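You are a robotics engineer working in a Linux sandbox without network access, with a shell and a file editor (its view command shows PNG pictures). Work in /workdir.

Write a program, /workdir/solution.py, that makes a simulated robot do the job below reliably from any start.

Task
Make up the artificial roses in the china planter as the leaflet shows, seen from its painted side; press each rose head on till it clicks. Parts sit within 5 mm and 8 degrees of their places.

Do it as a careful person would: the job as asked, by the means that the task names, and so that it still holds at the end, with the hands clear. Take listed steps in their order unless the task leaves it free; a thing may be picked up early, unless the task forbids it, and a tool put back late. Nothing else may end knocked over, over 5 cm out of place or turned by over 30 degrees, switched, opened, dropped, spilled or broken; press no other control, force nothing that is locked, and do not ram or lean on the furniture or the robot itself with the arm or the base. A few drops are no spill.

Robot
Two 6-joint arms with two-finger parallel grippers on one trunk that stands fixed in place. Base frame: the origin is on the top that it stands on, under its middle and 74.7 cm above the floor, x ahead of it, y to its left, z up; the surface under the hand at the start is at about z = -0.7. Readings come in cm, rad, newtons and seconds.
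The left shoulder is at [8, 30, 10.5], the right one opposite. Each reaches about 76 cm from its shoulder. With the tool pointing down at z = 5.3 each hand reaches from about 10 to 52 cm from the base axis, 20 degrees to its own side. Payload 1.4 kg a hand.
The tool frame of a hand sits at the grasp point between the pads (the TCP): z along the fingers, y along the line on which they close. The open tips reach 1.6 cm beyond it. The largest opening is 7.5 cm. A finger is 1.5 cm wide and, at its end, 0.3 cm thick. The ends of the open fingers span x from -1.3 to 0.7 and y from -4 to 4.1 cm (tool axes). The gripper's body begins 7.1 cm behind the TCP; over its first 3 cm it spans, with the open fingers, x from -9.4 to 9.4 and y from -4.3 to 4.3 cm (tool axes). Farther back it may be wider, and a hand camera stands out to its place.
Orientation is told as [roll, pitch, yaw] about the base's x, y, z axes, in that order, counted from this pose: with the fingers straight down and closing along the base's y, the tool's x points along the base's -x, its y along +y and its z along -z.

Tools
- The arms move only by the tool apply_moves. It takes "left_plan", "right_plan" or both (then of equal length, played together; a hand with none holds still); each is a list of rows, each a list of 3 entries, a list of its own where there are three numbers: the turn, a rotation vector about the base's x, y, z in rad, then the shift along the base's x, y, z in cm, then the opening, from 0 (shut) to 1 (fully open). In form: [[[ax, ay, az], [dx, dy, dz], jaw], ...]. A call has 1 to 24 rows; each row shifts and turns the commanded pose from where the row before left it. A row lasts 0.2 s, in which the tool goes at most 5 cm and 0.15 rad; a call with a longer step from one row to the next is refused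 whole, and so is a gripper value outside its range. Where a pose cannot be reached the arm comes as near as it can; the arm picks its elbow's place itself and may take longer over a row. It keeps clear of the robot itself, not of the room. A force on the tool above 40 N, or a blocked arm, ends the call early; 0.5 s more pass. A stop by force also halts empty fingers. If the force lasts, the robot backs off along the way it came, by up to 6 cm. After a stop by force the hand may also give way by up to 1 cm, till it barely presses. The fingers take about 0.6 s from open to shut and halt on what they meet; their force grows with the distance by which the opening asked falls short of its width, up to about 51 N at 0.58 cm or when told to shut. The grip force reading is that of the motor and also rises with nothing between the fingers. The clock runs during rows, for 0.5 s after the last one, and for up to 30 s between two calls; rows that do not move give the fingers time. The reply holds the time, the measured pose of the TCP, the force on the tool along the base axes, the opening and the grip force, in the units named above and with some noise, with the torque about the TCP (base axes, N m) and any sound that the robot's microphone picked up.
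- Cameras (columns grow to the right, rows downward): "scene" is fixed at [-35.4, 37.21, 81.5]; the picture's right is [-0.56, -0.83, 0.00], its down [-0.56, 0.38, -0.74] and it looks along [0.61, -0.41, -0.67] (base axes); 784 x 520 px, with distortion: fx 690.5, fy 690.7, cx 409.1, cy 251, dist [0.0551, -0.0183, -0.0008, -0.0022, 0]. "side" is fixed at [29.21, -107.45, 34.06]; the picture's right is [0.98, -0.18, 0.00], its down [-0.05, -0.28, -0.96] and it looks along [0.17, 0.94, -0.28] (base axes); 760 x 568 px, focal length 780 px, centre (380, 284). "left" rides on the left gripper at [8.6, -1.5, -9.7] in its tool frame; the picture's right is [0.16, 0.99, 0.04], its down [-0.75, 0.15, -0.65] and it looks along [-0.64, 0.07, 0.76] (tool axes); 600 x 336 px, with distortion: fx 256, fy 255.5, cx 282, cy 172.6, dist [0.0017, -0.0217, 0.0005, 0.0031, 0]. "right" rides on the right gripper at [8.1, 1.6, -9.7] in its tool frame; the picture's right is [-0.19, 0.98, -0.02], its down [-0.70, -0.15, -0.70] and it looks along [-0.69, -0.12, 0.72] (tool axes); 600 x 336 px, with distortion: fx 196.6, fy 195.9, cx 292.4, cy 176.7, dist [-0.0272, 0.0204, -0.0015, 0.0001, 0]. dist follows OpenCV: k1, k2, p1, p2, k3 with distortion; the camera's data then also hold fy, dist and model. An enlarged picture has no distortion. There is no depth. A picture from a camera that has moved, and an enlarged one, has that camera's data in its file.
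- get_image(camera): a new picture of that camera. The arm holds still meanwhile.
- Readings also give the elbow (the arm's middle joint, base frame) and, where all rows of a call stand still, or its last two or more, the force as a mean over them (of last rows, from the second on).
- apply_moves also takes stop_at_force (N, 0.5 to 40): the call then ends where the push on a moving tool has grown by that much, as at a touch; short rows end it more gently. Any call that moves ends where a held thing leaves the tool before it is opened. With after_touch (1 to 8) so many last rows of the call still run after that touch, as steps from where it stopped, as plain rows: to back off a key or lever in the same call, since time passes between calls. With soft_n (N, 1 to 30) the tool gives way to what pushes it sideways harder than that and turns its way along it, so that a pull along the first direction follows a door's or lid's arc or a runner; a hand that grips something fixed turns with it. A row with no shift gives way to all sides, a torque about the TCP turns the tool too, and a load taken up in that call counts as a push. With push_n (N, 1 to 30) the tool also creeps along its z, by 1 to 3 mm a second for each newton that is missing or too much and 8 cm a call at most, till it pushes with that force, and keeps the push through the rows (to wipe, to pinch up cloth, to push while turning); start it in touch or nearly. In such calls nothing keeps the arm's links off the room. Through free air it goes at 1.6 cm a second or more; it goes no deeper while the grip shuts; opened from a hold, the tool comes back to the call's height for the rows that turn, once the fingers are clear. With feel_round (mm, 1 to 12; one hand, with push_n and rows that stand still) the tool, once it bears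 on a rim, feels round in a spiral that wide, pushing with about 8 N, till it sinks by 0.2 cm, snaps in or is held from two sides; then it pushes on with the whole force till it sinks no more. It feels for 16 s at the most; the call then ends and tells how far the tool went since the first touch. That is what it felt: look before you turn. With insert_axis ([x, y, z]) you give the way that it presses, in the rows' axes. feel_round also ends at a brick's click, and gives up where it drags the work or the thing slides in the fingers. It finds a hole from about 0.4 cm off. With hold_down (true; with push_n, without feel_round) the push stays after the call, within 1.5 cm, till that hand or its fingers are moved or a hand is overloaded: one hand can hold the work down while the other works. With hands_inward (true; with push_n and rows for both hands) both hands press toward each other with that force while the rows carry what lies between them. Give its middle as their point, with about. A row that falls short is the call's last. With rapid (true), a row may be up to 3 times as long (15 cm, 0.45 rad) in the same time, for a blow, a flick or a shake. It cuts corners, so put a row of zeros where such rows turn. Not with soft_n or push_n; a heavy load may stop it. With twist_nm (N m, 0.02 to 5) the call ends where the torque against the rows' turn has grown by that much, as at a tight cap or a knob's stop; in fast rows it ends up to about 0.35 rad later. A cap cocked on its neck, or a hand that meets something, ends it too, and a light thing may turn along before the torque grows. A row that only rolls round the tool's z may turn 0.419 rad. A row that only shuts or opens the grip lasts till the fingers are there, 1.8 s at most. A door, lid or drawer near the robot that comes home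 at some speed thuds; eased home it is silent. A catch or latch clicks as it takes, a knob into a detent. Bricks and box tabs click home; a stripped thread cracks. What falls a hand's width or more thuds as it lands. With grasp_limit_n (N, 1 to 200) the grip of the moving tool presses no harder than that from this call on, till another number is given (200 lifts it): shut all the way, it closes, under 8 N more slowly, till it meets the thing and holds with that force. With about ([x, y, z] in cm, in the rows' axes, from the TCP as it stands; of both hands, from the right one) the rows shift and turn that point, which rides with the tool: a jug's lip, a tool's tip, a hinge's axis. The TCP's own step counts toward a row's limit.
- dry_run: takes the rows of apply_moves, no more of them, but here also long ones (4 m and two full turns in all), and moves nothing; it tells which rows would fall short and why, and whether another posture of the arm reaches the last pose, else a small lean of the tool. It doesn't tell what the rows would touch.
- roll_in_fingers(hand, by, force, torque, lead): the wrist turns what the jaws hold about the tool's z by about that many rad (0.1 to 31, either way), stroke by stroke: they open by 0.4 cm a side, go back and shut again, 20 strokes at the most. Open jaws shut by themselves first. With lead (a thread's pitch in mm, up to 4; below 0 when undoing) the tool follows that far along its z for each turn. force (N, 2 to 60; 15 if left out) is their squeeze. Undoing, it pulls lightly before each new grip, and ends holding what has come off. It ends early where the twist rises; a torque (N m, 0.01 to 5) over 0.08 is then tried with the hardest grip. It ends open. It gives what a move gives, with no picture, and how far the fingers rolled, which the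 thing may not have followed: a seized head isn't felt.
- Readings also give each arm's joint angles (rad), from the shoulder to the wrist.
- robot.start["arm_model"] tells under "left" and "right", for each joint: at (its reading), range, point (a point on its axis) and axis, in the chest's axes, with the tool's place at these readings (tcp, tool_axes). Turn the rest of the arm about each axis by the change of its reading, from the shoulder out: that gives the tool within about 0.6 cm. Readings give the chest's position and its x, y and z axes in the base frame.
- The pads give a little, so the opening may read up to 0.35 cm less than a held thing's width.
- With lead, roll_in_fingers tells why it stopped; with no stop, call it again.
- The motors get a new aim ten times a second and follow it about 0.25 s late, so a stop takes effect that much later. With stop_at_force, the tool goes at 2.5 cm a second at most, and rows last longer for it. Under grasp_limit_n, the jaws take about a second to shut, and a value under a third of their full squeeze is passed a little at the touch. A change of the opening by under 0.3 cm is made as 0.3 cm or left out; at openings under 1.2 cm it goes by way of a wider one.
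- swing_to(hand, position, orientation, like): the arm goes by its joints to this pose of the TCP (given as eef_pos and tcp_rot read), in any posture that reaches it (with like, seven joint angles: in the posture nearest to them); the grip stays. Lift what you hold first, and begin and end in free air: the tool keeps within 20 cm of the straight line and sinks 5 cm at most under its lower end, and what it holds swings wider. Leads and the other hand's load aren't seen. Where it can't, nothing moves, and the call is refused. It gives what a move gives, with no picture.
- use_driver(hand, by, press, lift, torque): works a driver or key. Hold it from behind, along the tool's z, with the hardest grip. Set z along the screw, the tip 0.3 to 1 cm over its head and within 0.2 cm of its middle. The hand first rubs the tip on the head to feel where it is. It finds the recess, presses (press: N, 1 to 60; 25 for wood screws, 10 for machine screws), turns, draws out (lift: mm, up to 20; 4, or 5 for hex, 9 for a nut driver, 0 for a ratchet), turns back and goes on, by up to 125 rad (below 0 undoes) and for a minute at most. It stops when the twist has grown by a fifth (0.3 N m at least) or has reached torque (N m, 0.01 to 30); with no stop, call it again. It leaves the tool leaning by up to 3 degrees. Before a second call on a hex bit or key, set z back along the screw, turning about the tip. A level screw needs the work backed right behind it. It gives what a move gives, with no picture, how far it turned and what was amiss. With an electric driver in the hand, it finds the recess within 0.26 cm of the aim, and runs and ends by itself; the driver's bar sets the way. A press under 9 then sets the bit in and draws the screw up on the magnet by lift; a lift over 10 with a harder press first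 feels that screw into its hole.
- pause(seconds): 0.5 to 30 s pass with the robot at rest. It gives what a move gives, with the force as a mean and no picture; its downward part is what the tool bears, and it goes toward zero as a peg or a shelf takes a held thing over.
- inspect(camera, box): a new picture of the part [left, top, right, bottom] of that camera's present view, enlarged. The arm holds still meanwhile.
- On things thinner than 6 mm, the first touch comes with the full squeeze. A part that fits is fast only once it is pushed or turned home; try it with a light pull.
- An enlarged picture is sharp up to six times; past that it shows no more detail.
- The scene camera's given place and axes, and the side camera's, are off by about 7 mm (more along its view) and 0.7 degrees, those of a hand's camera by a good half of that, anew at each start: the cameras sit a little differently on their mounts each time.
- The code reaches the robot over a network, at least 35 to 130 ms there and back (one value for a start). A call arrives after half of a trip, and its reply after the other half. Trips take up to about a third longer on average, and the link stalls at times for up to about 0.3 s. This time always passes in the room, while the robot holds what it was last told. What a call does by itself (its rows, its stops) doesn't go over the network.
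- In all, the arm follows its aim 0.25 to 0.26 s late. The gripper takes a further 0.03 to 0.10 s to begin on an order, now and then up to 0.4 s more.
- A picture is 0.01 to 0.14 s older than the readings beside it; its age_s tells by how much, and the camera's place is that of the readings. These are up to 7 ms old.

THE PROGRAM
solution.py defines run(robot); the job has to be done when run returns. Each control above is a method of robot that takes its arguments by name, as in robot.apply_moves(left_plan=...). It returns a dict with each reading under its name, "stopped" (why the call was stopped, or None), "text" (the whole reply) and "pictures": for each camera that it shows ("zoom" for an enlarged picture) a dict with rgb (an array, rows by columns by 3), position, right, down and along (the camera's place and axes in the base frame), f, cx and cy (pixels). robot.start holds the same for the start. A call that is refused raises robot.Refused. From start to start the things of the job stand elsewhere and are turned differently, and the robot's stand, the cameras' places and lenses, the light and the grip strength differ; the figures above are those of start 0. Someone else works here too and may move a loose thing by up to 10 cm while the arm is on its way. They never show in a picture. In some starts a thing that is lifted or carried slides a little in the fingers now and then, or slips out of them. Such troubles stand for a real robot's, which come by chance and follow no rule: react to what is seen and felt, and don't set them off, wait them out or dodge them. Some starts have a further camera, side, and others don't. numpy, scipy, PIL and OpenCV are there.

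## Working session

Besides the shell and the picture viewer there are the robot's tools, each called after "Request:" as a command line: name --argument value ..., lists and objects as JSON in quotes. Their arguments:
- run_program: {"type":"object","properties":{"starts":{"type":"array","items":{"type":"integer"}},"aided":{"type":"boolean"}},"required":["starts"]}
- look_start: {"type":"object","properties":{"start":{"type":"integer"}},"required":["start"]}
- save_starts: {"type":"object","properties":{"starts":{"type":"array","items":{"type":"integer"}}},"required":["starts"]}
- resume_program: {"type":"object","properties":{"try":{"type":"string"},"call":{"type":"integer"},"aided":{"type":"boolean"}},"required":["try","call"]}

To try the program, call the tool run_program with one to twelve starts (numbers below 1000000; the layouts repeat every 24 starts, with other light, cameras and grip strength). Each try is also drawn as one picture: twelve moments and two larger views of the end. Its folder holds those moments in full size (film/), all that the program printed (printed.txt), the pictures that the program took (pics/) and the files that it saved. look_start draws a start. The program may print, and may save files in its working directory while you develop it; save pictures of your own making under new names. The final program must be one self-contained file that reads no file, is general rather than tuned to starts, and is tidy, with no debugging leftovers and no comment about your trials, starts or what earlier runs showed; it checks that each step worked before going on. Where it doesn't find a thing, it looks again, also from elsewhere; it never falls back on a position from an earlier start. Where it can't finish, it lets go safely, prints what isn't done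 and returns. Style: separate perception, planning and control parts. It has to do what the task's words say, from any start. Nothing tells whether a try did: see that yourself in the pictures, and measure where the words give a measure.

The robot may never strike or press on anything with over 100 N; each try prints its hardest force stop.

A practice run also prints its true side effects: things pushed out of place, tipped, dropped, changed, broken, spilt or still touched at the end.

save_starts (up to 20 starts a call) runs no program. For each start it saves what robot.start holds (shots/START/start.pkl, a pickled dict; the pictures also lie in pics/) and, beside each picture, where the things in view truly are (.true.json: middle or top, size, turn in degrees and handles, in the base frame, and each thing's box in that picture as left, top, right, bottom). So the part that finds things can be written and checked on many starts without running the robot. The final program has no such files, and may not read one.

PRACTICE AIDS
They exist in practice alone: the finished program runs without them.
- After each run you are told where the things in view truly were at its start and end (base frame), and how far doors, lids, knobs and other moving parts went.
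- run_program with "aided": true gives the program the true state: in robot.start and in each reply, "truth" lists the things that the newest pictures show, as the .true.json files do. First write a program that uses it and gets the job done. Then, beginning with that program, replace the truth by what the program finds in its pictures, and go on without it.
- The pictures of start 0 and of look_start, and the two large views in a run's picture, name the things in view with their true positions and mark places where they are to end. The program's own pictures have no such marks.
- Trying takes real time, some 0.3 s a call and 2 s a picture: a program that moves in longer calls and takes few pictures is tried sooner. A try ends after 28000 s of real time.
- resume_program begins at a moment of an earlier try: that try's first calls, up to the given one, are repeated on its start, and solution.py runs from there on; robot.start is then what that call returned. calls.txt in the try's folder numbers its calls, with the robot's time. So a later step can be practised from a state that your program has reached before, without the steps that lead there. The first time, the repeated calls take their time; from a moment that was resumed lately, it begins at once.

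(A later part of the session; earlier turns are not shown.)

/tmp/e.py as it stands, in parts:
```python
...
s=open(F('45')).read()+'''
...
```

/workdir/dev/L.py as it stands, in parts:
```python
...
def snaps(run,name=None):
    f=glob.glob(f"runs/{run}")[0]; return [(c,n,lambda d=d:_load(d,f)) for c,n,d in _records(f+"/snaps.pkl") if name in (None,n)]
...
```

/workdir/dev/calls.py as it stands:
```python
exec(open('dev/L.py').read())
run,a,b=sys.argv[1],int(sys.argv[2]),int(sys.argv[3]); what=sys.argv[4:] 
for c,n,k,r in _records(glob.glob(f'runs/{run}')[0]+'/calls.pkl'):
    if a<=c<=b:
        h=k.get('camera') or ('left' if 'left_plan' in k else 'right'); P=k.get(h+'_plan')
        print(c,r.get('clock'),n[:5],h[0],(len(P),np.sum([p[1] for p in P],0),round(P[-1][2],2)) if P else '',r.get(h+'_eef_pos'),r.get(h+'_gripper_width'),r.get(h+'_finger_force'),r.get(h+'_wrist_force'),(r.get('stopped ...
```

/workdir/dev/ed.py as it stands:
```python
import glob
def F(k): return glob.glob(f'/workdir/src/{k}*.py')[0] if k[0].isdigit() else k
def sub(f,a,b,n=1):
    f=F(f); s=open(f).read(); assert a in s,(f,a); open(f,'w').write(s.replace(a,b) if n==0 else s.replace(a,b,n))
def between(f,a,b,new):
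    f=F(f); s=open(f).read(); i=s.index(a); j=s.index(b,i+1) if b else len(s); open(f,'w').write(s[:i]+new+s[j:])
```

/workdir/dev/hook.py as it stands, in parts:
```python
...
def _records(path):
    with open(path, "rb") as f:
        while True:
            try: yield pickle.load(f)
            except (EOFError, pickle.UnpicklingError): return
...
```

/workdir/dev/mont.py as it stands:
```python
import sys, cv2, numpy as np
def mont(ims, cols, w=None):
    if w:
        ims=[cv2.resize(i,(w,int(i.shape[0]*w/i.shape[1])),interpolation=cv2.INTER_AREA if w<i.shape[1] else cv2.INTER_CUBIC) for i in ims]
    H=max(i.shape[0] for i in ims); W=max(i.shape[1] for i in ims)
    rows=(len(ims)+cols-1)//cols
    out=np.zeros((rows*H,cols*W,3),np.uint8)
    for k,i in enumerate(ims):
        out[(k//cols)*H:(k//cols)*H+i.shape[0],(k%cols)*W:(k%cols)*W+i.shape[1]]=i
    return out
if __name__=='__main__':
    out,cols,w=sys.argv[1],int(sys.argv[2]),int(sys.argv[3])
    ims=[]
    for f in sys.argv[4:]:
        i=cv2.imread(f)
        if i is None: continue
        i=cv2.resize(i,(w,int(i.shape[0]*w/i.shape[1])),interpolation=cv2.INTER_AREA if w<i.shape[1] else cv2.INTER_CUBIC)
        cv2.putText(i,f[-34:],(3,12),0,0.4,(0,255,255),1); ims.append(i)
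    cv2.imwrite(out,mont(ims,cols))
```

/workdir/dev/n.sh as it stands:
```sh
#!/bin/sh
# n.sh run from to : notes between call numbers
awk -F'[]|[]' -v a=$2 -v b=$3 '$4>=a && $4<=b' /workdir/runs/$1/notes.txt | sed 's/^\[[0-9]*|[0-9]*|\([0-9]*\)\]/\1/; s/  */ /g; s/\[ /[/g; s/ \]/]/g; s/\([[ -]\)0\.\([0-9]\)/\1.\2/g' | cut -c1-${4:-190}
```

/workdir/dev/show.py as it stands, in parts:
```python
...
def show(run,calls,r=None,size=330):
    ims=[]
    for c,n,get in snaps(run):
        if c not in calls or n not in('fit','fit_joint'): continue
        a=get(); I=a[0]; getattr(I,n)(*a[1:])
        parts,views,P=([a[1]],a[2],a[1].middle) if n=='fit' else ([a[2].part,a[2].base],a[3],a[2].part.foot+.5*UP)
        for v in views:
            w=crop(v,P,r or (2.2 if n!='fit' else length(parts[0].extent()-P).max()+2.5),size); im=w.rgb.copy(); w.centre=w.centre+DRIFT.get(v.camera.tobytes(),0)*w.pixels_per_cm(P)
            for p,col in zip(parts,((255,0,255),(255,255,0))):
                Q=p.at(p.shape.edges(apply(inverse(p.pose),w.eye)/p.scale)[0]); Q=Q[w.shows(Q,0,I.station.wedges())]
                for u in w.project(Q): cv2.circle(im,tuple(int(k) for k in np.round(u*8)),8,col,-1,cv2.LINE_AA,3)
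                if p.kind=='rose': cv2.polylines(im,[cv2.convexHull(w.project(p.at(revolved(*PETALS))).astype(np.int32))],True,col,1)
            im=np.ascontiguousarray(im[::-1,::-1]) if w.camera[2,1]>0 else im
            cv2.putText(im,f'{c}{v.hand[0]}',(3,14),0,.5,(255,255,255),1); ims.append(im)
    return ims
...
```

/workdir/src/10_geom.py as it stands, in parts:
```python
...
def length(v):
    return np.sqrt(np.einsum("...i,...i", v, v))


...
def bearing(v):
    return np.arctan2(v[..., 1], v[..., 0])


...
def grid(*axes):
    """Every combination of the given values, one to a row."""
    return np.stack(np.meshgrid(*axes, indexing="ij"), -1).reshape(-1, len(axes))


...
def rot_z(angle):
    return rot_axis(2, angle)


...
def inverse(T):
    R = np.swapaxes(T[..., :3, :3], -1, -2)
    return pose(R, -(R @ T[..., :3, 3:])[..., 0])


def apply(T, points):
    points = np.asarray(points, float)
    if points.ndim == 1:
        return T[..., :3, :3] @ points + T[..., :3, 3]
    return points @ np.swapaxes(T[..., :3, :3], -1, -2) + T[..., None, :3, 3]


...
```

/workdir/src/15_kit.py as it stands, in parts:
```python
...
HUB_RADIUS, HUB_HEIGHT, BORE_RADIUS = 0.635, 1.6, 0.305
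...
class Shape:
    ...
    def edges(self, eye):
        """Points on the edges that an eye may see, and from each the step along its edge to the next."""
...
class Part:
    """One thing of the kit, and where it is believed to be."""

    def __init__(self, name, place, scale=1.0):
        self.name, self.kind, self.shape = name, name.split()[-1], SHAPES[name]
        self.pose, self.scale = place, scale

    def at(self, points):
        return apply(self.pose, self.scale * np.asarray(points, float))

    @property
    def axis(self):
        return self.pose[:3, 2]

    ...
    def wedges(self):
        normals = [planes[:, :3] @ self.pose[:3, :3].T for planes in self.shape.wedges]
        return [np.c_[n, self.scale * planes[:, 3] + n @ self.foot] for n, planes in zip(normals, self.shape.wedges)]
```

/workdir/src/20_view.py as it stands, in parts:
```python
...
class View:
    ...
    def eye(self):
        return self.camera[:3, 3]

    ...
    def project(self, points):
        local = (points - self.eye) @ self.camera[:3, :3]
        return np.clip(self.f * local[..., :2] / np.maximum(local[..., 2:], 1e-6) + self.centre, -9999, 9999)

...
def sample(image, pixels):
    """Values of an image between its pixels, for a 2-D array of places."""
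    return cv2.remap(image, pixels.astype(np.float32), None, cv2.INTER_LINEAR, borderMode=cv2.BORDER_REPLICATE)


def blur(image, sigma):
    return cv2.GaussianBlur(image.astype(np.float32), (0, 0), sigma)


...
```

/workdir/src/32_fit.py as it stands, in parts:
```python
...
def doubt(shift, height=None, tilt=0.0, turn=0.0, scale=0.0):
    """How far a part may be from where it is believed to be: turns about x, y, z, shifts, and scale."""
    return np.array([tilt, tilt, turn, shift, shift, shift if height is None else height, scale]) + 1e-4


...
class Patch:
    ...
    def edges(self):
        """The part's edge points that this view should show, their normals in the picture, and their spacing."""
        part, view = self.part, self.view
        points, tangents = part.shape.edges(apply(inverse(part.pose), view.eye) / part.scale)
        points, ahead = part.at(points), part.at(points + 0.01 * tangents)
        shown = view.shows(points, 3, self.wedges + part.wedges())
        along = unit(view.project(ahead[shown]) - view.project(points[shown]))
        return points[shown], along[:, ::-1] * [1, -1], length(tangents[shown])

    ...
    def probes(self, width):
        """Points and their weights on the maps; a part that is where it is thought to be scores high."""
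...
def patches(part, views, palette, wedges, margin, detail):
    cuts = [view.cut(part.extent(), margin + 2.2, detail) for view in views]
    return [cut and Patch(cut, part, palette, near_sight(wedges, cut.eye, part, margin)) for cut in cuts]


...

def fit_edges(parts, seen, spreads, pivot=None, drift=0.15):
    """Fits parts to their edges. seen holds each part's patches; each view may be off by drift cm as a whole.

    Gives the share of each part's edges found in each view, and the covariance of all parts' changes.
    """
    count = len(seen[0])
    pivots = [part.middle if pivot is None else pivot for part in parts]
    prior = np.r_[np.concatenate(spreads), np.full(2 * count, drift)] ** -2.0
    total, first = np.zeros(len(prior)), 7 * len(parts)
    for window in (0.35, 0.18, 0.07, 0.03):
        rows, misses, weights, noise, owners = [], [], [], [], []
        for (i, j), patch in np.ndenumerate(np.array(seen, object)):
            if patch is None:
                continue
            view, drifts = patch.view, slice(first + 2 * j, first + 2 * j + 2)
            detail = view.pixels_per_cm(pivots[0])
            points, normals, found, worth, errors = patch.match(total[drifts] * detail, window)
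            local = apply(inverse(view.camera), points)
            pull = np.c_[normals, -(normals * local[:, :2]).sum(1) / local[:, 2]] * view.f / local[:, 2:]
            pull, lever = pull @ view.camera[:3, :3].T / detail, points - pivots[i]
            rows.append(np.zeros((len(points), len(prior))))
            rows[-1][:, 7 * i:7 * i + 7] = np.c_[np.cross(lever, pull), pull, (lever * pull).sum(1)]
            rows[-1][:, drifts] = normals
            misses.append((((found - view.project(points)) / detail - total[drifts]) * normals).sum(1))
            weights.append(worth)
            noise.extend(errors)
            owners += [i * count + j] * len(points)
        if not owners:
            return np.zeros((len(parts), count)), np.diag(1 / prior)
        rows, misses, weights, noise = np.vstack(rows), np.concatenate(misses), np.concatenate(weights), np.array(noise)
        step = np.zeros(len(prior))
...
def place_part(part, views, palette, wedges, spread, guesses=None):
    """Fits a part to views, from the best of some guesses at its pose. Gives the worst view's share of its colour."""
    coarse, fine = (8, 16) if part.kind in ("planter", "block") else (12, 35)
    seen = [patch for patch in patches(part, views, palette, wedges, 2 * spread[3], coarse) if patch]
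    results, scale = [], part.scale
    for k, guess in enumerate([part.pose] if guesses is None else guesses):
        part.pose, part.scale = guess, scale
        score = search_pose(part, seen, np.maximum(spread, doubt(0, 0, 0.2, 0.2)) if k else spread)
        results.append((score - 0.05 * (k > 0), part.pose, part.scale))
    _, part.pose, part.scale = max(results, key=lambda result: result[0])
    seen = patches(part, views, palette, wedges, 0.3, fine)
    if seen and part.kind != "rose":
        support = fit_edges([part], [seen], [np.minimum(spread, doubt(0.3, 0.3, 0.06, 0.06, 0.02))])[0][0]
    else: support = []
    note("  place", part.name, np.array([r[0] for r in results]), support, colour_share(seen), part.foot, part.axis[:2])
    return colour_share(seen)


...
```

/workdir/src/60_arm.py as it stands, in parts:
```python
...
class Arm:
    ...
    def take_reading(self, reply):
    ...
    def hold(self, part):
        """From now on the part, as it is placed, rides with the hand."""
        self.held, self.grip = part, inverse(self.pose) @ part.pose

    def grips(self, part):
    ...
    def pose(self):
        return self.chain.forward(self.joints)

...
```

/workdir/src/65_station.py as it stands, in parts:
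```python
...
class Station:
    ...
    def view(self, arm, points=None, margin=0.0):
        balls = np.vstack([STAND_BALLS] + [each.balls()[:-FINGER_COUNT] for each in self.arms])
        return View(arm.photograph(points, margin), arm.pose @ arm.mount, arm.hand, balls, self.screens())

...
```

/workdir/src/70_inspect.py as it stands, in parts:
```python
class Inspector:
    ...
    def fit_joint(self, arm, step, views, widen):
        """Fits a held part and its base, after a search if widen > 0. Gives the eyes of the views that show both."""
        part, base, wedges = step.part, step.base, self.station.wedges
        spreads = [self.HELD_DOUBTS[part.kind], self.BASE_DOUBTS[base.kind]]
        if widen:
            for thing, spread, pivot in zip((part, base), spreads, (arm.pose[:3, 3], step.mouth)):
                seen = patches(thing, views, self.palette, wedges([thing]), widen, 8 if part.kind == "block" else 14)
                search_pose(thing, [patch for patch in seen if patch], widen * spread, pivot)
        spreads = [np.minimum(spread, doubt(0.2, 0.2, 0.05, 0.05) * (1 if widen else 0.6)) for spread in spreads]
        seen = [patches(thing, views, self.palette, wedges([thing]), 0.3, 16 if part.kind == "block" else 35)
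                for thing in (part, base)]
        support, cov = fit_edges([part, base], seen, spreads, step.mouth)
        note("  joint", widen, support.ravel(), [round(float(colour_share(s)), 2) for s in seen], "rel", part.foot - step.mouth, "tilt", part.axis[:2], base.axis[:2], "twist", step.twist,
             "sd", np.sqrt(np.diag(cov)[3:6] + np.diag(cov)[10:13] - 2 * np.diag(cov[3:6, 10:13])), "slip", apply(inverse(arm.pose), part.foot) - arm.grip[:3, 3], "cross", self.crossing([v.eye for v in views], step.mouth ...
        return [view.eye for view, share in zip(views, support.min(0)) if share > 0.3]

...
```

View /tmp/m.png

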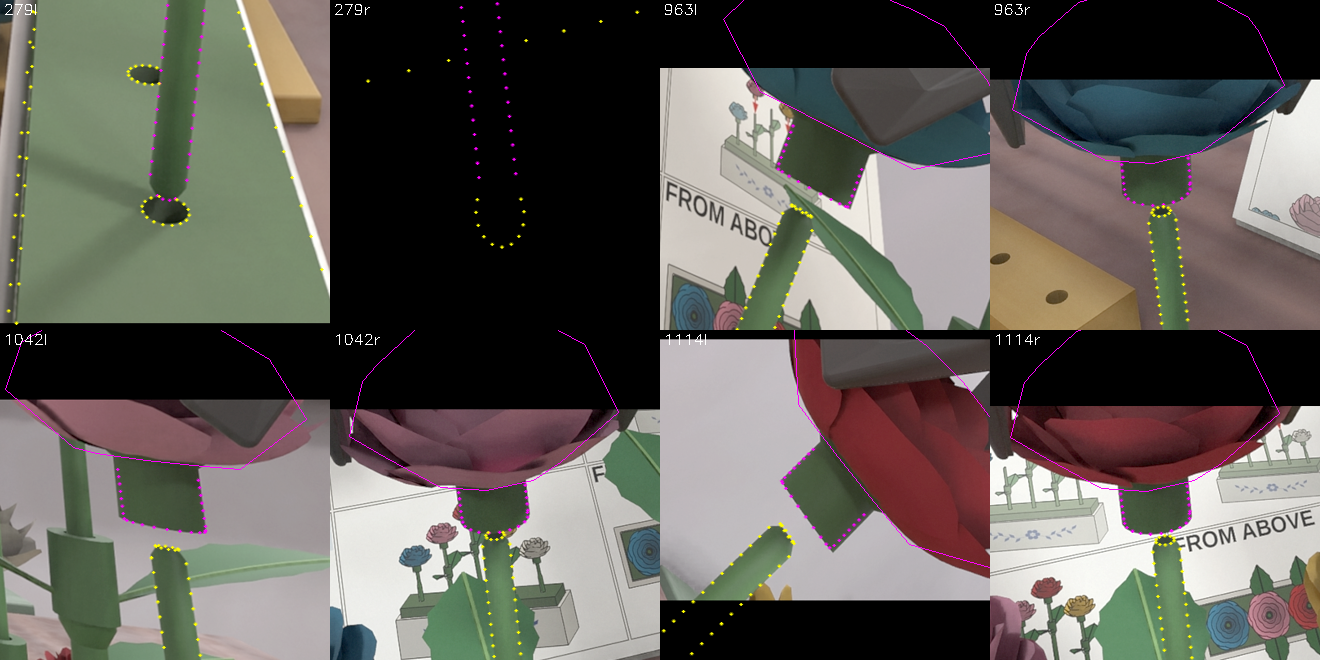

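```bash
cd /workdir; python3 - <<'E'
exec(open('dev/ed.py').read())
sub('15','''    """One thing of the kit, and where it is believed to be."""

''','''    """One thing of the kit, and where it is believed to be."""

    form = np.eye(3)            # how it is squashed, in its own frame

''')
sub('15','''        return apply(self.pose, self.scale * np.asarray(points, float))
''','''        return apply(self.pose, self.scale * np.asarray(points, float) @ self.form)

    def local(self, points):
        return apply(inverse(self.pose), points) @ np.linalg.inv(self.scale * self.form)
''')
sub('15','''        normals = [planes[:, :3] @ self.pose[:3, :3].T for planes in self.shape.wedges]''','''        turn = np.linalg.inv(self.form) @ self.pose[:3, :3].T
        normals = [planes[:, :3] @ turn for planes in self.shape.wedges]''')
sub('32','part.shape.edges(apply(inverse(part.pose), view.eye) / part.scale)','part.shape.edges(part.local(view.eye))')
sub('dev/show.py','apply(inverse(p.pose),w.eye)/p.scale','p.local(w.eye)')
E
cat > /tmp/a.py <<'E'
exec(open('dev/show.py').read().split("if __name__")[0])
L=[]
def note(*a): L.append(a)
for run in ('028_start0','028_start2','028_start3'):
    T=[]
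    for c,name,get in snaps(run,'fit_joint'):
        if get()[2].part.kind!='leaf' or get()[4]: continue
        row=[]
        for add in (0,.05,.1,.15,.2,.25,.3):
            a=get(); arm,p=a[1],a[2].part; n=arm.pose[:3,1]@p.pose[:3,:3]
            p.form=np.eye(3)-np.outer(n,n)*(1-(arm.width+add)/(1.27*p.scale))
            a[0].fit_joint(*a[1:]); a[0].fit_joint(*a[1:]); s=L[-1][2]; row.append(s[:len(s)//2].mean())
            if add==.15: rel=L[-1][5]
        T.append(row); print(c,rel,end=' ')
    print('\n',run,np.mean(T,0))
E
python3 /tmp/a.py
```

```text
509 [-0.01  0.07  0.38] 532 [-0.04 -0.03  0.11] 546 [-0.04 -0.09 -5.22] 573 [-0.06 -0.08  0.3 ] 639 [-0.07 -0.04  0.33] 641 [-0.06 -0.05  0.03] 653 [-0.04 -0.03 -5.24] 711 [0.15 0.08 0.3 ] 715 [0.06 0.08 0.41] 728 [ 0.12 -0.05 -5.08] 
 028_start0 [0.72 0.75 0.74 0.73 0.72 0.67 0.65]
464 [ 0.15 -0.07  0.58] 487 [-0.06  0.03  0.4 ] 503 [ 0.01 -0.09 -5.02] 537 [0.04 0.01 0.35] 559 [ 0.01 -0.01  0.38] 586 [-0.02  0.16  0.35] 607 [ 0.04 -0.06  0.32] 661 [0.02 0.05 0.4 ] 664 [ 0.07 -0.04  0.39] 688 [ 0.02 -0.19  0.48] 747 [-0.   -0.11  0.36] 
 028_start2 [0.77 0.79 0.81 0.79 0.74 0.7  0.71]
508 [-0.15 -0.12  0.38] 510 [-0.17 -0.18  0.39] 534 [-0.04 -0.26  0.42] 563 [-0.02 -0.34  0.55] 588 [ 0.03 -0.06  0.34] 590 [ 0.03 -0.08  0.34] 643 [ 0.03 -0.    0.33] 645 [-0.02 -0.01  0.31] 658 [ 0.    0.07 -5.62] 688 [ 0.11 -0.16  0.38] 711 [-0.01 -0.12  0.31] 740 [ 0.1  -0.06  0.34] 764 [ 0.09 -0.14  0.46] 845 [ 0.13 -0.05  0.42] 871 [ 0.27 -0.24  0.01] 877 [ 0.05 -0.2   0.72] 890 [-0.01 -0.   -5.76] 918 [0.02 0.07 0.56] 934 [ 0.17  0.07 -5.66] 
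 028_start3 [0.79 0.81 0.81 0.8  0.77 0.75 0.74]
```

```bash
cd /workdir; python3 - <<'E'
exec(open('dev/ed.py').read())
sub('60','''        """From now on the part, as it is placed, rides with the hand."""
        self.held, self.grip = part, inverse(self.pose) @ part.pose
''','''        """From now on the part, as it is placed, rides with the hand. A leaf gives in the grip."""
        self.held, self.grip = part, inverse(self.pose) @ part.pose
        if part.kind == "leaf":
            squash = np.clip(1 - (self.width + 0.07) / (2 * HUB_RADIUS * part.scale), 0, 0.35)
            part.form = np.eye(3) - squash * np.outer(self.grip[1, :3], self.grip[1, :3])

    def release(self):
        if self.held:
            self.held.form = np.eye(3)
        self.held = None
''')
sub('dev/show.py',"a=get(); I=a[0];","a=get(); I=a[0]; n=='fit_joint' and a[1].hold(a[2].part);")
E
grep "TROUBLE" runs/028_start2/notes.txt | cut -c1-90;  R=1.5 S=264 python3 dev/show.py 028_start3:590,711,740 028_start2:537,559,607,664,747 | cut -c1-220
```

```text
[766|58|474] TROUBLE the leaf did not go onto the medium stem
[889|61|546] TROUBLE the leaf did not go onto the medium stem
[939|61|569] TROUBLE the leaf did not go onto the medium stem
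[1003|62|595] TROUBLE the leaf did not go onto the medium stem
[1052|63|619] TROUBLE the leaf did not go onto the medium stem
[1154|67|673] TROUBLE the leaf did not go onto the medium stem
[1208|67|698] TROUBLE the leaf did not go onto the medium stem
[1226|68|704] TROUBLE the leaf cannot be placed as it is held
[1226|68|704] TROUBLE the leaf cannot be placed as it is held
[1317|70|756] TROUBLE the leaf did not go onto the medium stem
  joint 0 [0.89 0.86 0.72 0.86 0.8  0.84] [0.66, 0.67] rel [ 0.02 -0.1   0.33] tilt [-0.03  0.03] [-0. -0.] twist 0.04 sd [0.03 0.03 0.02] slip [ 0.03 -0.11  0.05] cross 0.99
  joint 0 [0.87 0.82 0.75 0.76] [0.63, 0.82] rel [-0.01 -0.15  0.3 ] tilt [-0.01  0.01] [ 0.01 -0.  ] twist -0.03 sd [0.03 0.04 0.03] slip [ 0.03 -0.08 -0.01] cross 0.93
  joint 0 [0.86 0.81 0.75 0.73] [0.56, 0.88] rel [ 0.09 -0.1   0.34] tilt [ 0.   -0.01] [0.02 0.01] twist -0.02 sd [0.03 0.04 0.03] slip [ 0.06 -0.1  -0.  ] cross 0.92
  joint 0 [0.88 0.72 0.89 0.82] [0.66, 0.79] rel [ 0.04 -0.    0.35] tilt [-0.01  0.  ] [-0. -0.] twist -0.0 sd [0.03 0.05 0.03] slip [ 0.   -0.01  0.03] cross 0.89
  joint 0 [0.85 0.89 0.88 0.74] [0.65, 0.83] rel [0.01 0.   0.38] tilt [-0.03 -0.  ] [-0.  0.] twist 0.01 sd [0.03 0.05 0.02] slip [ 0.02 -0.01  0.03] cross 1.0
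  joint 0 [0.7  0.76 0.8  0.79] [0.6, 0.76] rel [ 0.03 -0.09  0.3 ] tilt [0.03 0.01] [0.02 0.02] twist -0.02 sd [0.03 0.04 0.03] slip [-0.01 -0.05  0.03] cross 1.0
  joint 0 [0.85 0.84 0.88 0.85] [0.74, 0.7] rel [ 0.09 -0.09  0.39] tilt [0.   0.01] [0.02 0.02] twist -0.02 sd [0.03 0.04 0.03] slip [-0.   -0.12  0.08] cross 0.96
  joint 0 [0.9  0.82 0.92 0.74] [0.73, 0.82] rel [ 0.01 -0.12  0.35] tilt [-0.    0.01] [0.01 0.01] twist 0.02 sd [0.03 0.06 0.03] slip [ 0.02 -0.06  0.01] cross 0.94
```

View /tmp/m.png

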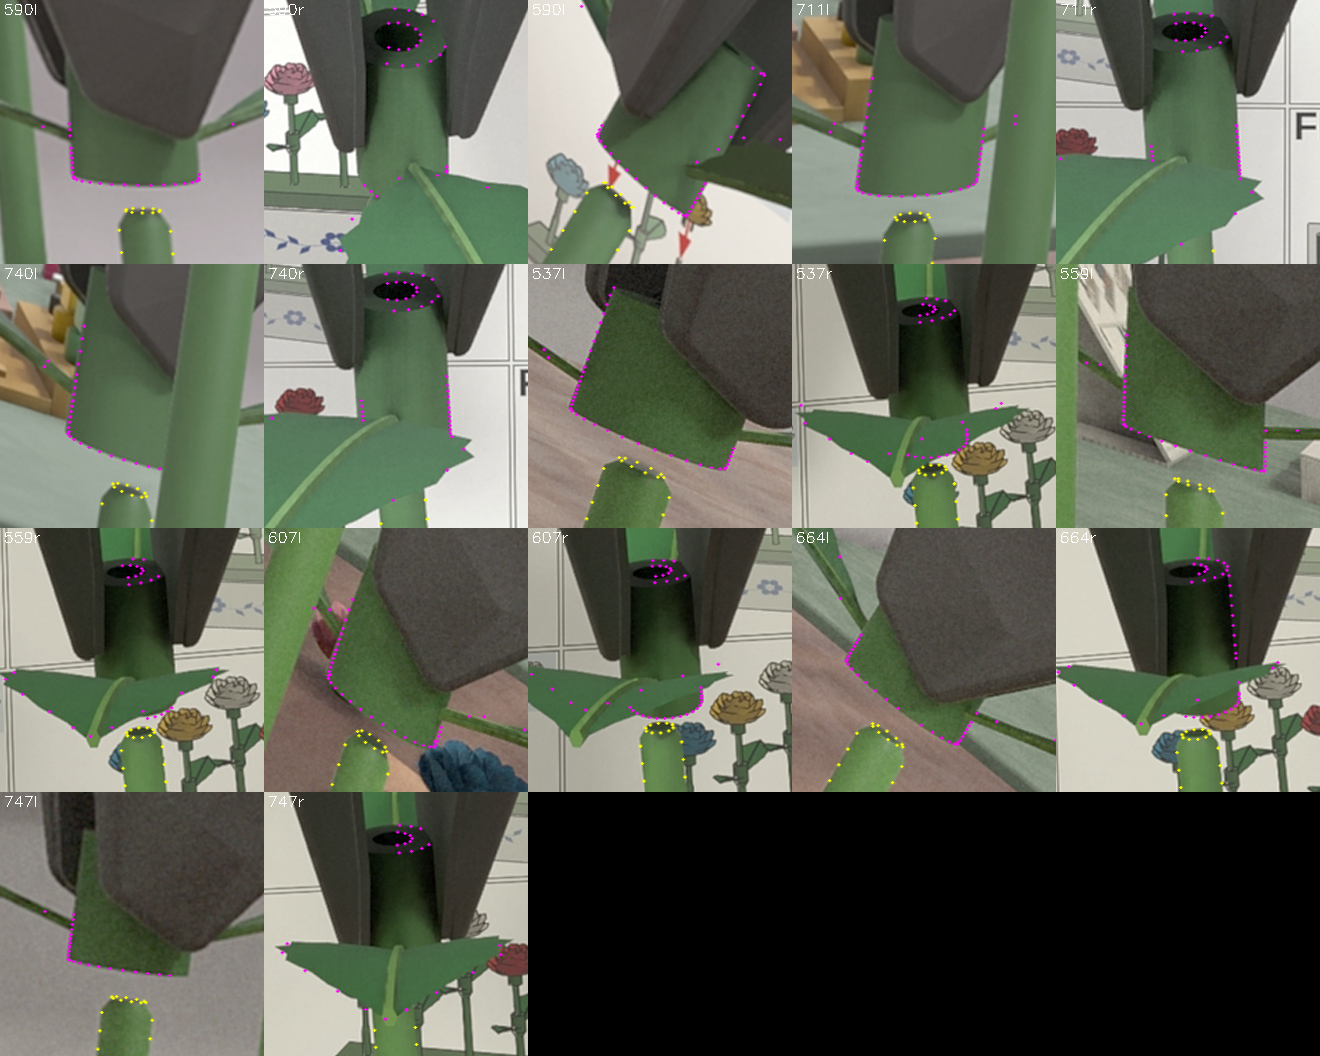

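```bash
cd /workdir; python3 - <<'E'
exec(open('dev/ed.py').read())
sub('32','''def fit_edges(parts, seen, spreads, pivot=None, drift=0.15):
    """Fits parts to their edges. seen holds each part's patches; each view may be off by drift cm as a whole.
''','''def search_drift(seen, drift):
    """The shift across the line of sight, of about drift cm at most, that best lays parts on one view's patches."""
    moves = grid(*[np.linspace(-2.5 * drift, 2.5 * drift, 3 + 2 * int(30 * drift))] * 2)
    scores = -0.03 * (length(moves) / drift) ** 2
    for patch in filter(None, seen):
        points, weights = patch.probes(0.1)
        if len(points):
            pixels = patch.view.project(points + (moves @ patch.view.camera[:3, :2].T)[:, None])
            scores += sample(blur(patch.maps, 0.08 * patch.detail), pixels).reshape(len(moves), -1) @ weights.ravel()
    return moves[scores.argmax()]


def fit_edges(parts, seen, spreads, drifts, pivot=None):
    """Fits parts to their edges. seen holds each part's patches; each view may be off as a whole by its drift.
''')
sub('32','''np.full(2 * count, drift)] ** -2.0
    total, first = np.zeros(len(prior)), 7 * len(parts)
    for window in (0.35, 0.18, 0.07, 0.03):''','''np.repeat(drifts, 2)] ** -2.0
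    first = 7 * len(parts)
    total = np.concatenate([np.zeros(first), *map(search_drift, zip(*seen), drifts)])
    for window in (0.3, 0.15, 0.07, 0.03):''')
sub('32','view, drifts = patch.view, slice(','view, drift = patch.view, slice(')
sub('32','total[drifts]','total[drift]',0)
sub('32','[:, drifts] = normals','[:, drift] = normals')
sub('32','doubt(0.3, 0.3, 0.06, 0.06, 0.02))])[0][0]','doubt(0.3, 0.3, 0.06, 0.06, 0.02))], [0.15] * len(seen))[0][0]')
sub('70','''doubt(0.2, 0.2, 0.05, 0.05) * (1 if widen else 0.6))''','''doubt(0.2, 0.2, 0.05, 0.05))''')
sub('70','''        support, cov = fit_edges([part, base], seen, spreads, step.mouth)''','''        drifts = [0.04 if view.hand == arm.hand else 0.35 for view in views]
        support, cov = fit_edges([part, base], seen, spreads, drifts, step.mouth)''')
sub('dev/show.py',"getattr(I,n)(*a[1:])","[getattr(I,n)(*a[1:]) for _ in range(int(os.environ.get('N',1)))]")
E
N=2 R=1.5 S=264 python3 dev/show.py 028_start3:590,711,740 028_start2:537,559,607,664,747 | cut -c1-220
```

```text
  joint 0 [0.89 0.85 0.82 0.86 0.8  0.83] [0.64, 0.88] rel [ 0.03 -0.11  0.33] tilt [-0.03  0.05] [-0. -0.] twist 0.04 sd [0.03 0.03 0.02] slip [ 0.02 -0.19  0.08] cross 0.99
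  joint 0 [0.9  0.87 0.83 0.86 0.8  0.83] [0.63, 0.79] rel [ 0.03 -0.12  0.34] tilt [-0.03  0.06] [-0. -0.] twist 0.04 sd [0.03 0.03 0.02] slip [-0.01 -0.21  0.12] cross 0.99
  joint 0 [0.91 0.85 0.75 0.75] [0.63, 0.88] rel [-0.01 -0.15  0.3 ] tilt [-0.01  0.  ] [ 0.01 -0.  ] twist -0.04 sd [0.03 0.04 0.03] slip [ 0.06 -0.14 -0.  ] cross 0.93
  joint 0 [0.91 0.83 0.72 0.77] [0.63, 0.89] rel [-0.01 -0.15  0.3 ] tilt [-0.01  0.01] [ 0.01 -0.  ] twist -0.04 sd [0.03 0.04 0.03] slip [ 0.06 -0.15  0.  ] cross 0.93
  joint 0 [0.82 0.81 0.72 0.78] [0.58, 0.82] rel [ 0.1  -0.1   0.34] tilt [ 0.   -0.02] [0.02 0.01] twist -0.03 sd [0.03 0.04 0.03] slip [ 0.07 -0.17 -0.03] cross 0.92
  joint 0 [0.82 0.82 0.78 0.8 ] [0.59, 0.78] rel [ 0.1  -0.1   0.34] tilt [ 0.   -0.02] [0.01 0.01] twist -0.03 sd [0.03 0.04 0.03] slip [ 0.08 -0.18 -0.05] cross 0.92
  joint 0 [0.89 0.73 0.89 0.82] [0.67, 0.92] rel [ 0.04 -0.01  0.35] tilt [-0.01  0.  ] [-0. -0.] twist -0.0 sd [0.03 0.05 0.03] slip [ 0.02 -0.03  0.04] cross 0.9
  joint 0 [0.89 0.75 0.89 0.77] [0.67, 0.89] rel [ 0.04 -0.01  0.35] tilt [-0.01  0.  ] [-0. -0.] twist -0.0 sd [0.03 0.05 0.03] slip [ 0.02 -0.03  0.04] cross 0.9
  joint 0 [0.86 0.85 0.88 0.75] [0.63, 0.8] rel [ 0.01 -0.    0.38] tilt [-0.04 -0.  ] [-0. -0.] twist 0.01 sd [0.03 0.07 0.03] slip [-0.01 -0.04  0.05] cross 1.0
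  joint 0 [0.88 0.9  0.88 0.78] [0.6, 0.76] rel [ 0.02 -0.02  0.38] tilt [-0.04  0.  ] [-0. -0.] twist 0.01 sd [0.03 0.07 0.03] slip [-0.02 -0.07  0.06] cross 1.0
  joint 0 [0.84 0.73 0.8  0.82] [0.68, 0.7] rel [ 0.05 -0.09  0.31] tilt [-0.    0.02] [0.02 0.02] twist -0.06 sd [0.03 0.04 0.03] slip [-0.04 -0.08  0.06] cross 1.0
  joint 0 [0.84 0.88 0.8  0.79] [0.7, 0.64] rel [ 0.06 -0.1   0.31] tilt [-0.01  0.01] [0.02 0.02] twist -0.05 sd [0.03 0.04 0.03] slip [-0.06 -0.1   0.09] cross 1.0
  joint 0 [0.85 0.81 0.88 0.85] [0.73, 0.76] rel [ 0.09 -0.07  0.39] tilt [-0. -0.] [0.01 0.02] twist -0.02 sd [0.03 0.07 0.03] slip [-0.05 -0.2   0.12] cross 0.96
  joint 0 [0.85 0.76 0.88 0.85] [0.71, 0.66] rel [ 0.1  -0.1   0.39] tilt [-0.01 -0.  ] [0.01 0.02] twist -0.03 sd [0.03 0.06 0.03] slip [-0.09 -0.24  0.16] cross 0.96
  joint 0 [0.88 0.8  0.92 0.71] [0.75, 0.85] rel [ 0.01 -0.1   0.35] tilt [-0.    0.01] [0.02 0.02] twist 0.03 sd [0.03 0.07 0.03] slip [ 0.02 -0.09  0.02] cross 0.94
  joint 0 [0.88 0.86 0.92 0.85] [0.74, 0.85] rel [ 0.01 -0.1   0.36] tilt [-0.    0.01] [0.02 0.02] twist 0.03 sd [0.03 0.07 0.03] slip [ 0.02 -0.08  0.03] cross 0.94
```

View /tmp/m.png

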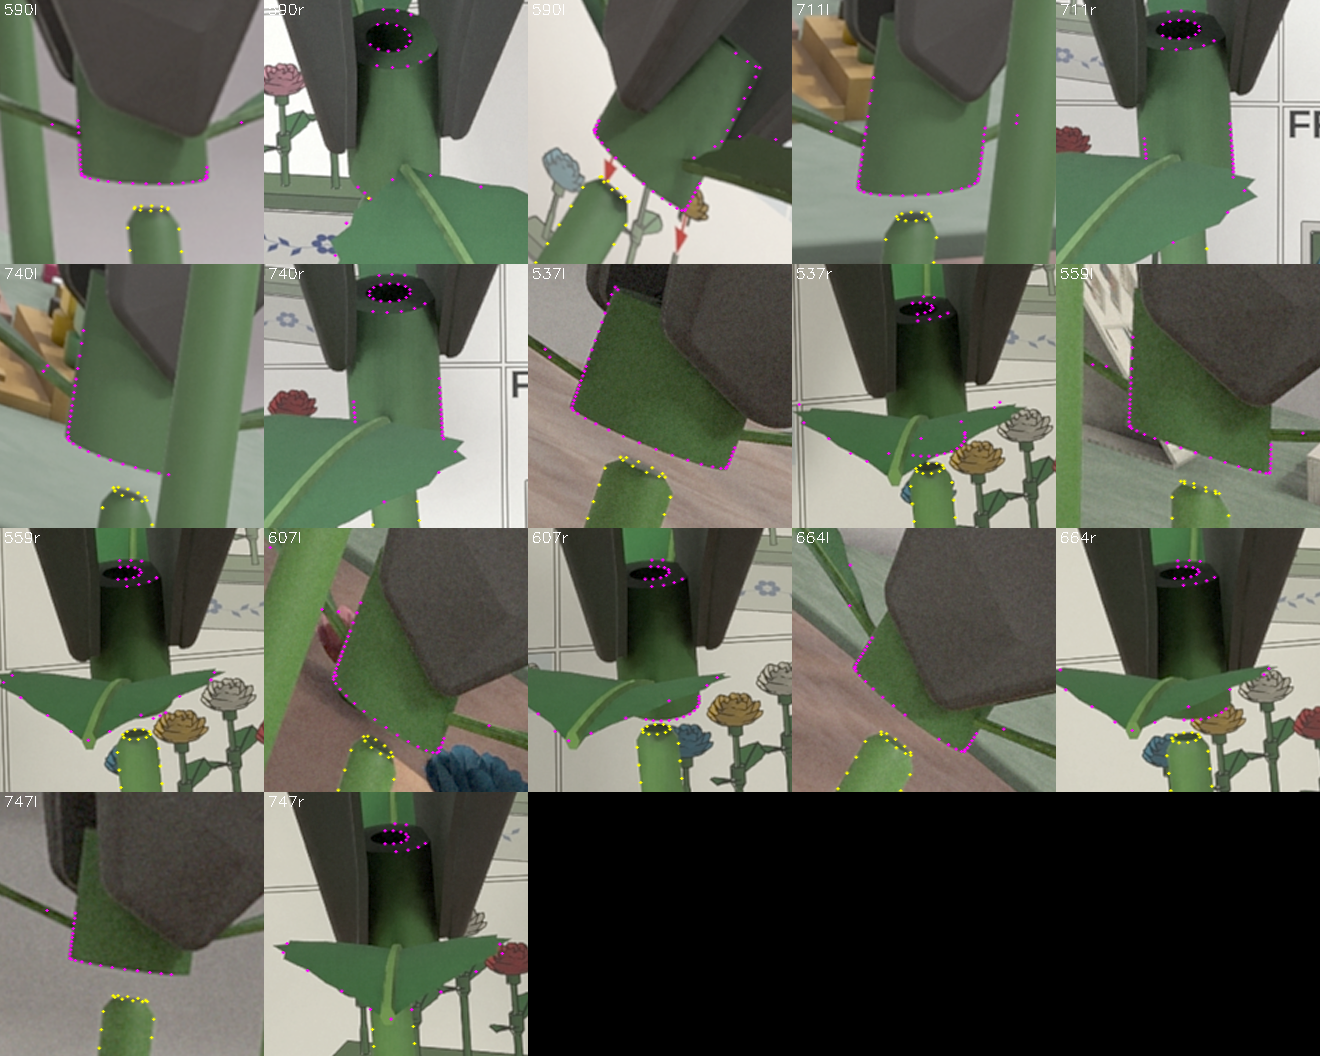

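```bash
cd /workdir; sed -n 1,40p src/12_body.py; dev/n.sh 028_start2 487 494; dev/n.sh 028_start2 537 570 | grep sink; python3 dev/calls.py 028_start2 557 569 | cut -c1-140
```

```text
# ---- The robot's shape: balls (x, y, z, radius) on its links, and the fingers as wedges ----

UPPER_ARM_BALLS = np.linspace([0, 0, 0, 4.8], [0, 0, 26.4, 4.8], 6)
FOREARM_BALLS = np.linspace([-5.8, 0, 1.4, 4.8], [0, 0, 25.2, 4.5], 6)
WRIST_BALLS = np.array([[-7, 0, 7.4, 5.2], [0, 0, 3.5, 4.0]])
PALM_BALLS = np.vstack([np.linspace([-4.4, 0, -17, 3.8], [-4.4, 0, -10, 3.8], 3), [[-8.3, 0, -9.8, 2.1]],
                        grid([-8, -4.4, -0.8], [-2.9, 0, 2.9], [-6.9], [2.2])])
FINGER_BALLS = np.array([[0.4, 0.1, 1.3, 0.32], [-0.4, 0.1, 1.3, 0.32], [0.3, 0.2, 0.4, 0.42],
                         [-1.2, 0.2, 0.4, 0.42], [0.1, 0.4, -0.9, 0.6], [-1.2, 0.4, -0.9, 0.6],
                         [-2.4, 0.4, -0.9, 0.6], [-0.1, 0.7, -2.4, 0.85], [-2, 0.7, -2.4, 0.85],
                         [-3.8, 0.7, -2.4, 0.85], [-0.5, 1.3, -4.2, 1.4], [-3, 1.3, -4.2, 1.4],
                         [-5.6, 1.3, -4.4, 1.4], [-1, 1.5, -6, 1.7], [-4.4, 1.5, -6, 1.7], [-8, 1.5, -6, 1.7]])
FINGER_SIDES = [[0, -1, 0, 0.1], [1, 0, 0, 0.85], [-1, 0, 1, 2.4]]         # inside: n . p <= d
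FINGER_WEDGES = np.array([FINGER_SIDES + [[0, 0, 1, 1.75], [0, 0, -1, 1.6], [0, 1, 0.19, 0.7]],
                          FINGER_SIDES + [[0, 0, 1, -1.6], [0, 0, -1, 7.0], [0, 1, 0.46, 0.3]]])
MAST = ((5.0, 6.0), (3.9, 9.5), (2.5, 99.0))                                # radius, top
STAND_BALLS = np.vstack([np.linspace([0, 0, 10, 2.5], [0, 0, 70, 2.5], 16), [[0, 0, 3, 6.5]],
                         grid([6], [-30, 30], [3, 8], [5]), grid([6], [-37, -23, 23, 37], [0], [4.5])])


def arm_balls(links, opening, mount):
    """Centres and radii of the balls that cover an arm; those of the two fingers come last."""
    camera = np.r_[apply(mount, (0, 0, -1.1)), 2.0]
    stalk = np.linspace([0, 0.5 * camera[1], -12.3, 1.2], camera - [1.8, 0, 0.4, 0.8], 4)
    finger = FINGER_BALLS + [0, opening / 2, 0, 0]
    groups = ((1, UPPER_ARM_BALLS), (2, FOREARM_BALLS), (3, WRIST_BALLS),
              (6, np.vstack([PALM_BALLS, camera, stalk, finger, finger * [1, -1, 1, 1]])))
    return (np.concatenate([apply(links[link], balls[:, :3]) for link, balls in groups], -2),
            np.concatenate([balls[:, 3] for _, balls in groups]))


def finger_wedges(tool, opening):
    """Bounding planes of both fingers, in the frame in which the tool's pose is given."""
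    wedges = []
    for side in (1, -1):
        normals = (FINGER_WEDGES[..., :3] * [1, side, 1]) @ tool[:3, :3].T
        reach = FINGER_WEDGES[..., 3] + normals @ apply(tool, (0, side * opening / 2, 0))
        wedges.extend(np.concatenate([normals, reach[..., None]], -1))
487 joint 0 [.76 .5 .88 .88] [.64, .81] rel [-.07 .04 .42] tilt [.01 -0.] [-0. 0.] twist -.0 sd [.06 .09 .05] slip [.07 -.02 0.] cross .97
489 sink -.15 -.11 .04 [-1.6 -1.4 -2.5]
493 sink .2 .35 .07 [-1. -2.3 -1.]
494 sink .6 .59 .0 [1.7 3. 2.]
538 sink -.15 -.16 .03 [.8 2.1 1.]
542 sink .2 .11 .11 [1.8 2.2 .7]
546 sink .6 .18 .33 [.5 1.3 3.5]
561 sink -.15 -.04 .02 [-.8 -.5 -1.]
565 sink .2 .11 .09 [-.2 -1.3 -.2]
569 sink .6 .21 .24 [1. 1.4 3.7]
557 809.0 apply r (1, array([ 0.1 ,  0.02, -0.59]), 0.0) [34.79, -5.67, 18.59] 0.78 29.8 [0.9, 1.4, 0.5]   
558 None inspe l  None None None None   
559 None inspe r  None None None None   
560 810.0 apply r (1, array([ 0.04, -0.08, -0.23]), 0.0) [34.76, -5.84, 18.2] 0.78 29.9 [0.4, 1.2, 0.3]   
561 810.8 apply r (1, array([ 0.36,  0.37, -0.1 ]), 0.0) [34.85, -5.72, 18.21] 0.78 30.2 [-0.8, -0.5, -1.0]   
562 811.6 apply r (1, array([-0.34, -0.35, -0.23]), 0.0) [34.93, -5.72, 18.11] 0.78 30.2 [1.0, 2.8, 2.1]   
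563 812.4 apply r (1, array([-0.2 ,  0.14,  0.39]), 0.0) [34.83, -5.59, 18.08] 0.78 30.2 [-0.3, 0.1, 0.7]   
564 813.1 apply r (1, array([ 0.23, -0.3 , -0.43]), 0.0) [34.92, -5.76, 18.07] 0.78 30.3 [1.0, 2.6, 2.2]   
565 813.9 apply r (1, array([-0.24,  0.27,  0.3 ]), 0.0) [34.8, -5.61, 18.07] 0.78 30.1 [-0.2, -1.3, -0.2]   
566 814.9 apply r (2, array([ 0.14, -0.19, -0.72]), 0.0) [35.02, -5.49, 18.05] 0.78 30.1 [1.0, 1.7, 2.4]   
567 815.7 apply r (1, array([-0.14, -0.1 , -0.19]), 0.0) [34.94, -5.64, 18.05] 0.78 30.2 [1.1, 2.3, 2.2]   
568 816.4 apply r (1, array([-0.01, -0.07, -0.2 ]), 0.0) [35.01, -5.6, 18.04] 0.78 30.0 [0.3, 0.5, 4.0]   
569 817.2 apply r (1, array([-0.13, -0.14, -0.2 ]), 0.0) [34.93, -5.68, 18.03] 0.78 30.6 [1.0, 1.4, 3.7]   
```

```bash
cd /workdir; cat > dev/thread.py <<'E'
exec(open('dev/L.py').read())
def note(*a): pass
kind=sys.argv[1]
for run in sys.argv[2:]:
  for run in sorted(glob.glob('runs/'+run)):
    run=run[5:]; C={c:(n,k,r) for c,n,k,r in _records(f'runs/{run}/calls.pkl')}; S=snaps(run,'fit_joint')
    for i,(c,name,get) in enumerate(S):
        a=get(); I,arm,st=a[:3]
        if st.part.kind!=kind or a[4] or st.sunk>0: continue
        arm.hold(st.part); I.fit_joint(*a[1:]); I.fit_joint(*a[1:]); arm.hold(st.part); out=[]
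        for k in range(c+1,min(c+11,S[i+1][0] if i+1<len(S) else 1e9)):
            n,kw,r=C[k]
            if arm.hand+'_plan' not in kw: break
            arm.take_reading(r); d=(st.part.foot-st.mouth+st.sunk*st.base.axis)@rot_z(bearing(arm.pose[:3,1])); out.append((d[0],d[1],st.sunk))
            if st.sunk>.5: break
        if out and max(o[2] for o in out)>-.12: print(run[4:],c,'OK ' if out[-1][2]>.5 else 'no ',' '.join('%d,%d/%d'%tuple(np.round(100*np.array(o))) for o in out[:7]))
E
python3 dev/thread.py leaf '028_start[023]'; python3 dev/thread.py rose '028_start[03]'
```

```text
start0 509 OK  1,3/-39 -1,2/-23 -5,5/23 -10,15/81
start0 532 OK  -4,2/-4 -4,1/25 -8,5/64
start0 573 no  -2,-7/-18 0,3/-20 1,-1/-18 0,-1/-21 -4,-4/3 0,-25/4 0,-25/0
start0 641 OK  -7,0/-29 -9,2/-16 -12,5/25 -8,3/20 -7,6/54
start0 715 OK  4,-16/-33 6,-8/-18 8,2/20 16,10/75
start2 464 no  -13,-12/-28 -6,-5/-26 -5,-7/-4 0,-11/-4 -4,-8/-3 3,-17/-1 6,-26/5
start2 487 OK  1,7/-6 -1,4/-6 4,-3/24 6,13/2 -7,7/36 -5,5/39 -1,0/63
start2 537 no  -3,-3/-13 2,-10/9 3,-11/15 4,-11/11 3,-15/13 8,-28/15 18,-27/18
start2 559 no  -11,10/0 -2,-2/-3 1,-10/10 1,-10/13 -2,-9/14 2,-8/11 18,-30/18
start2 586 no  6,-3/-13 23,-23/2 13,-9/2 18,-18/2 13,-8/0 27,-28/6 29,-42/8
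start2 607 no  -11,-4/2 -17,6/-12 -17,4/4 -17,6/1 -16,5/5 -12,-3/2 -11,-5/3
start2 664 no  -11,-4/-11 -8,-6/5 -8,-15/10 -11,-14/5 -6,-20/7 -1,-26/11 -4,-23/13
start2 688 no  -15,-8/-12 -15,1/-11 -10,-6/1 -4,-14/2 -8,-9/2 -6,-11/3 -5,-38/6
start2 747 no  -6,-3/-7 0,-8/-10 5,-12/15 3,-10/9 7,-14/9 12,-20/14 12,-21/16
start3 510 no  -17,15/-8 -16,16/-10 -16,16/-13 -13,15/-12 -9,7/-5 -9,0/-2 -9,0/-3
start3 534 no  -20,15/-1 -16,4/1 -9,-17/2 -15,-19/1 -14,-22/2 -20,-7/2 -12,-32/6
start3 563 no  10,-16/-23 8,-12/-16 20,-29/-2 19,-26/0 17,-31/0 12,-30/0 15,-41/3
start3 590 no  -14,5/1 -17,10/-3 -17,10/-3 -17,-2/-1 -19,-1/0 -10,-19/2 -16,-12/0
start3 645 OK  5,-4/-4 6,-10/21 9,-10/19 7,5/19 9,-2/52
start3 688 no  -22,1/-7 -29,-13/5 -25,-5/3 -28,-10/3 -29,-10/-1 -43,-34/7 -42,-32/9
start3 711 no  -18,-3/-2 -26,-18/1 -27,-19/2 -27,-21/2 -23,-18/4 -23,-27/6 -27,-37/6
start3 740 no  -10,5/-5 -12,-1/-6 -31,-16/4 -25,-18/7 -25,-18/7 -21,-11/7 -29,-37/8
start3 764 no  -18,-6/1 -16,-2/-10 -25,-19/-2 -22,-15/-1 -19,-9/1 -26,-24/3 -33,-39/4
start3 845 no  -22,-10/-20 -20,-7/-15 -29,-22/4 -27,-19/5 -27,-17/4 -22,-14/5 -36,-52/5
start3 877 OK  -14,7/-19 -12,13/6 -17,7/9 -25,-1/34 -16,6/52
start3 918 OK  7,-5/-21 5,-11/20 5,1/63
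start0 761 OK  -4,2/-17 -4,4/20 -6,5/69
start3 963 OK  6,3/-6 5,2/12 5,1/31 7,1/95
start3 997 OK  1,-7/-3 2,-4/-1 2,-2/0 5,15/-6 -1,8/17 2,6/17 4,10/71
start3 1042 OK  0,-1/-24 -3,7/26 0,5/26 -2,7/29 0,-5/22 3,-19/43 -1,-7/65
start3 1082 OK  1,-3/-13 1,1/20 1,-6/62
start3 1114 OK  -8,9/-5 0,-4/-21 -3,3/-10 -3,2/14 -3,2/59
```

```bash
cd /workdir; dev/n.sh 028_start0 775 900 160 | head -50; cat runs/028_start0/printed.txt | head
```

```text
778 place pink rose [.1] [] .01 [31.68 -46.46 -.36] [-.06 .05]
778 TROUBLE the pink rose is not where it was
782 place pink rose [.02 .01 .06 -.02 .02 -.04 -.04 -.02] [] .0 [29.94 -47.25 .51] [.63 -.33]
801 pink rose [.48, .02, .0] [.79]
801 pink rose [.49, .0, .0] [.76]
801 pink rose [.47, .01, .0] [.76]
805 place pink rose [.73 .72 .51 .52 .66 .73 .77 1.03] [] .78 [25.9 -44.27 2.95] [.1 .01]
805 take pink rose -inf left tilt .45 [.22 0. 2.59] [25.9 -44.27 2.95] None
806 TROUBLE no free way for the left arm
810 place planter [1.94] [.87 .94] .92 [39.06 -20.8 -.26] [-.02 -.01]
814 place pink rose [1.09 .74 .71 .51 .56 .6 .54 .69] [] .87 [25.92 -44.27 2.96] [.11 -.04]
814 take pink rose -inf left tilt .45 [.22 0. 2.59] [25.92 -44.27 2.96] None
815 TROUBLE no free way for the left arm
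819 place pink rose [1.08 .65 .74 .54 .57 .67 .69 .71] [] .72 [25.97 -44.2 2.86] [.1 -.03]
819 take pink rose -inf left tilt .45 [.22 0. 2.59] [25.97 -44.2 2.86] None
820 TROUBLE no free way for the left arm
824 place planter [2.02] [.96 .84] .65 [39.14 -20.91 -.38] [-.03 -.01]
828 place pink rose [1.1 .67 .6 .48 .41 .76 .71 .62] [] .87 [25.99 -44.23 2.87] [.1 -.06]
828 take pink rose -inf left tilt .45 [.22 0. 2.59] [25.99 -44.23 2.87] None
829 TROUBLE no free way for the left arm
833 place pink rose [1.12 .72 .61 .54 .52 .74 .69 .75] [] .8 [25.95 -44.21 2.94] [.08 -.04]
833 take pink rose -inf left tilt .45 [.22 0. 2.59] [25.95 -44.21 2.94] None
834 TROUBLE no free way for the left arm
838 place planter [2.04] [.96 .89] .94 [38.94 -20.9 -.27] [-.02 -.01]
842 place pink rose [1.06 .61 .52 .55 .63 .59 .57 .53] [] .82 [25.82 -44.24 2.74] [.04 -.09]
842 take pink rose -inf left tilt .45 [.22 0. 2.59] [25.82 -44.24 2.74] None
843 TROUBLE no free way for the left arm
847 place pink rose [1.09 .73 .73 .56 .57 .63 .76 .72] [] .85 [25.92 -44.23 2.93] [.08 -.06]
847 take pink rose -inf left tilt .45 [.22 0. 2.59] [25.92 -44.23 2.93] None
848 TROUBLE no free way for the left arm
852 place planter [1.9] [.95 .86] .89 [39. -20.87 -.34] [-.02 -0.]
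856 place pink rose [1. .69 .66 .64 .74 .63 .54 .56] [] .83 [25.84 -44.09 2.91] [-.07 -.01]
856 take pink rose -inf left tilt .45 [.22 0. 2.59] [25.84 -44.09 2.91] None
857 TROUBLE no free way for the left arm
859 END
The roses are not made up: no free way for the left arm
Not done: the pink rose is not in its place
Not done: the white rose is not in its place
Not done: the red rose is not in its place
Not done: the blue rose is not in its place
```

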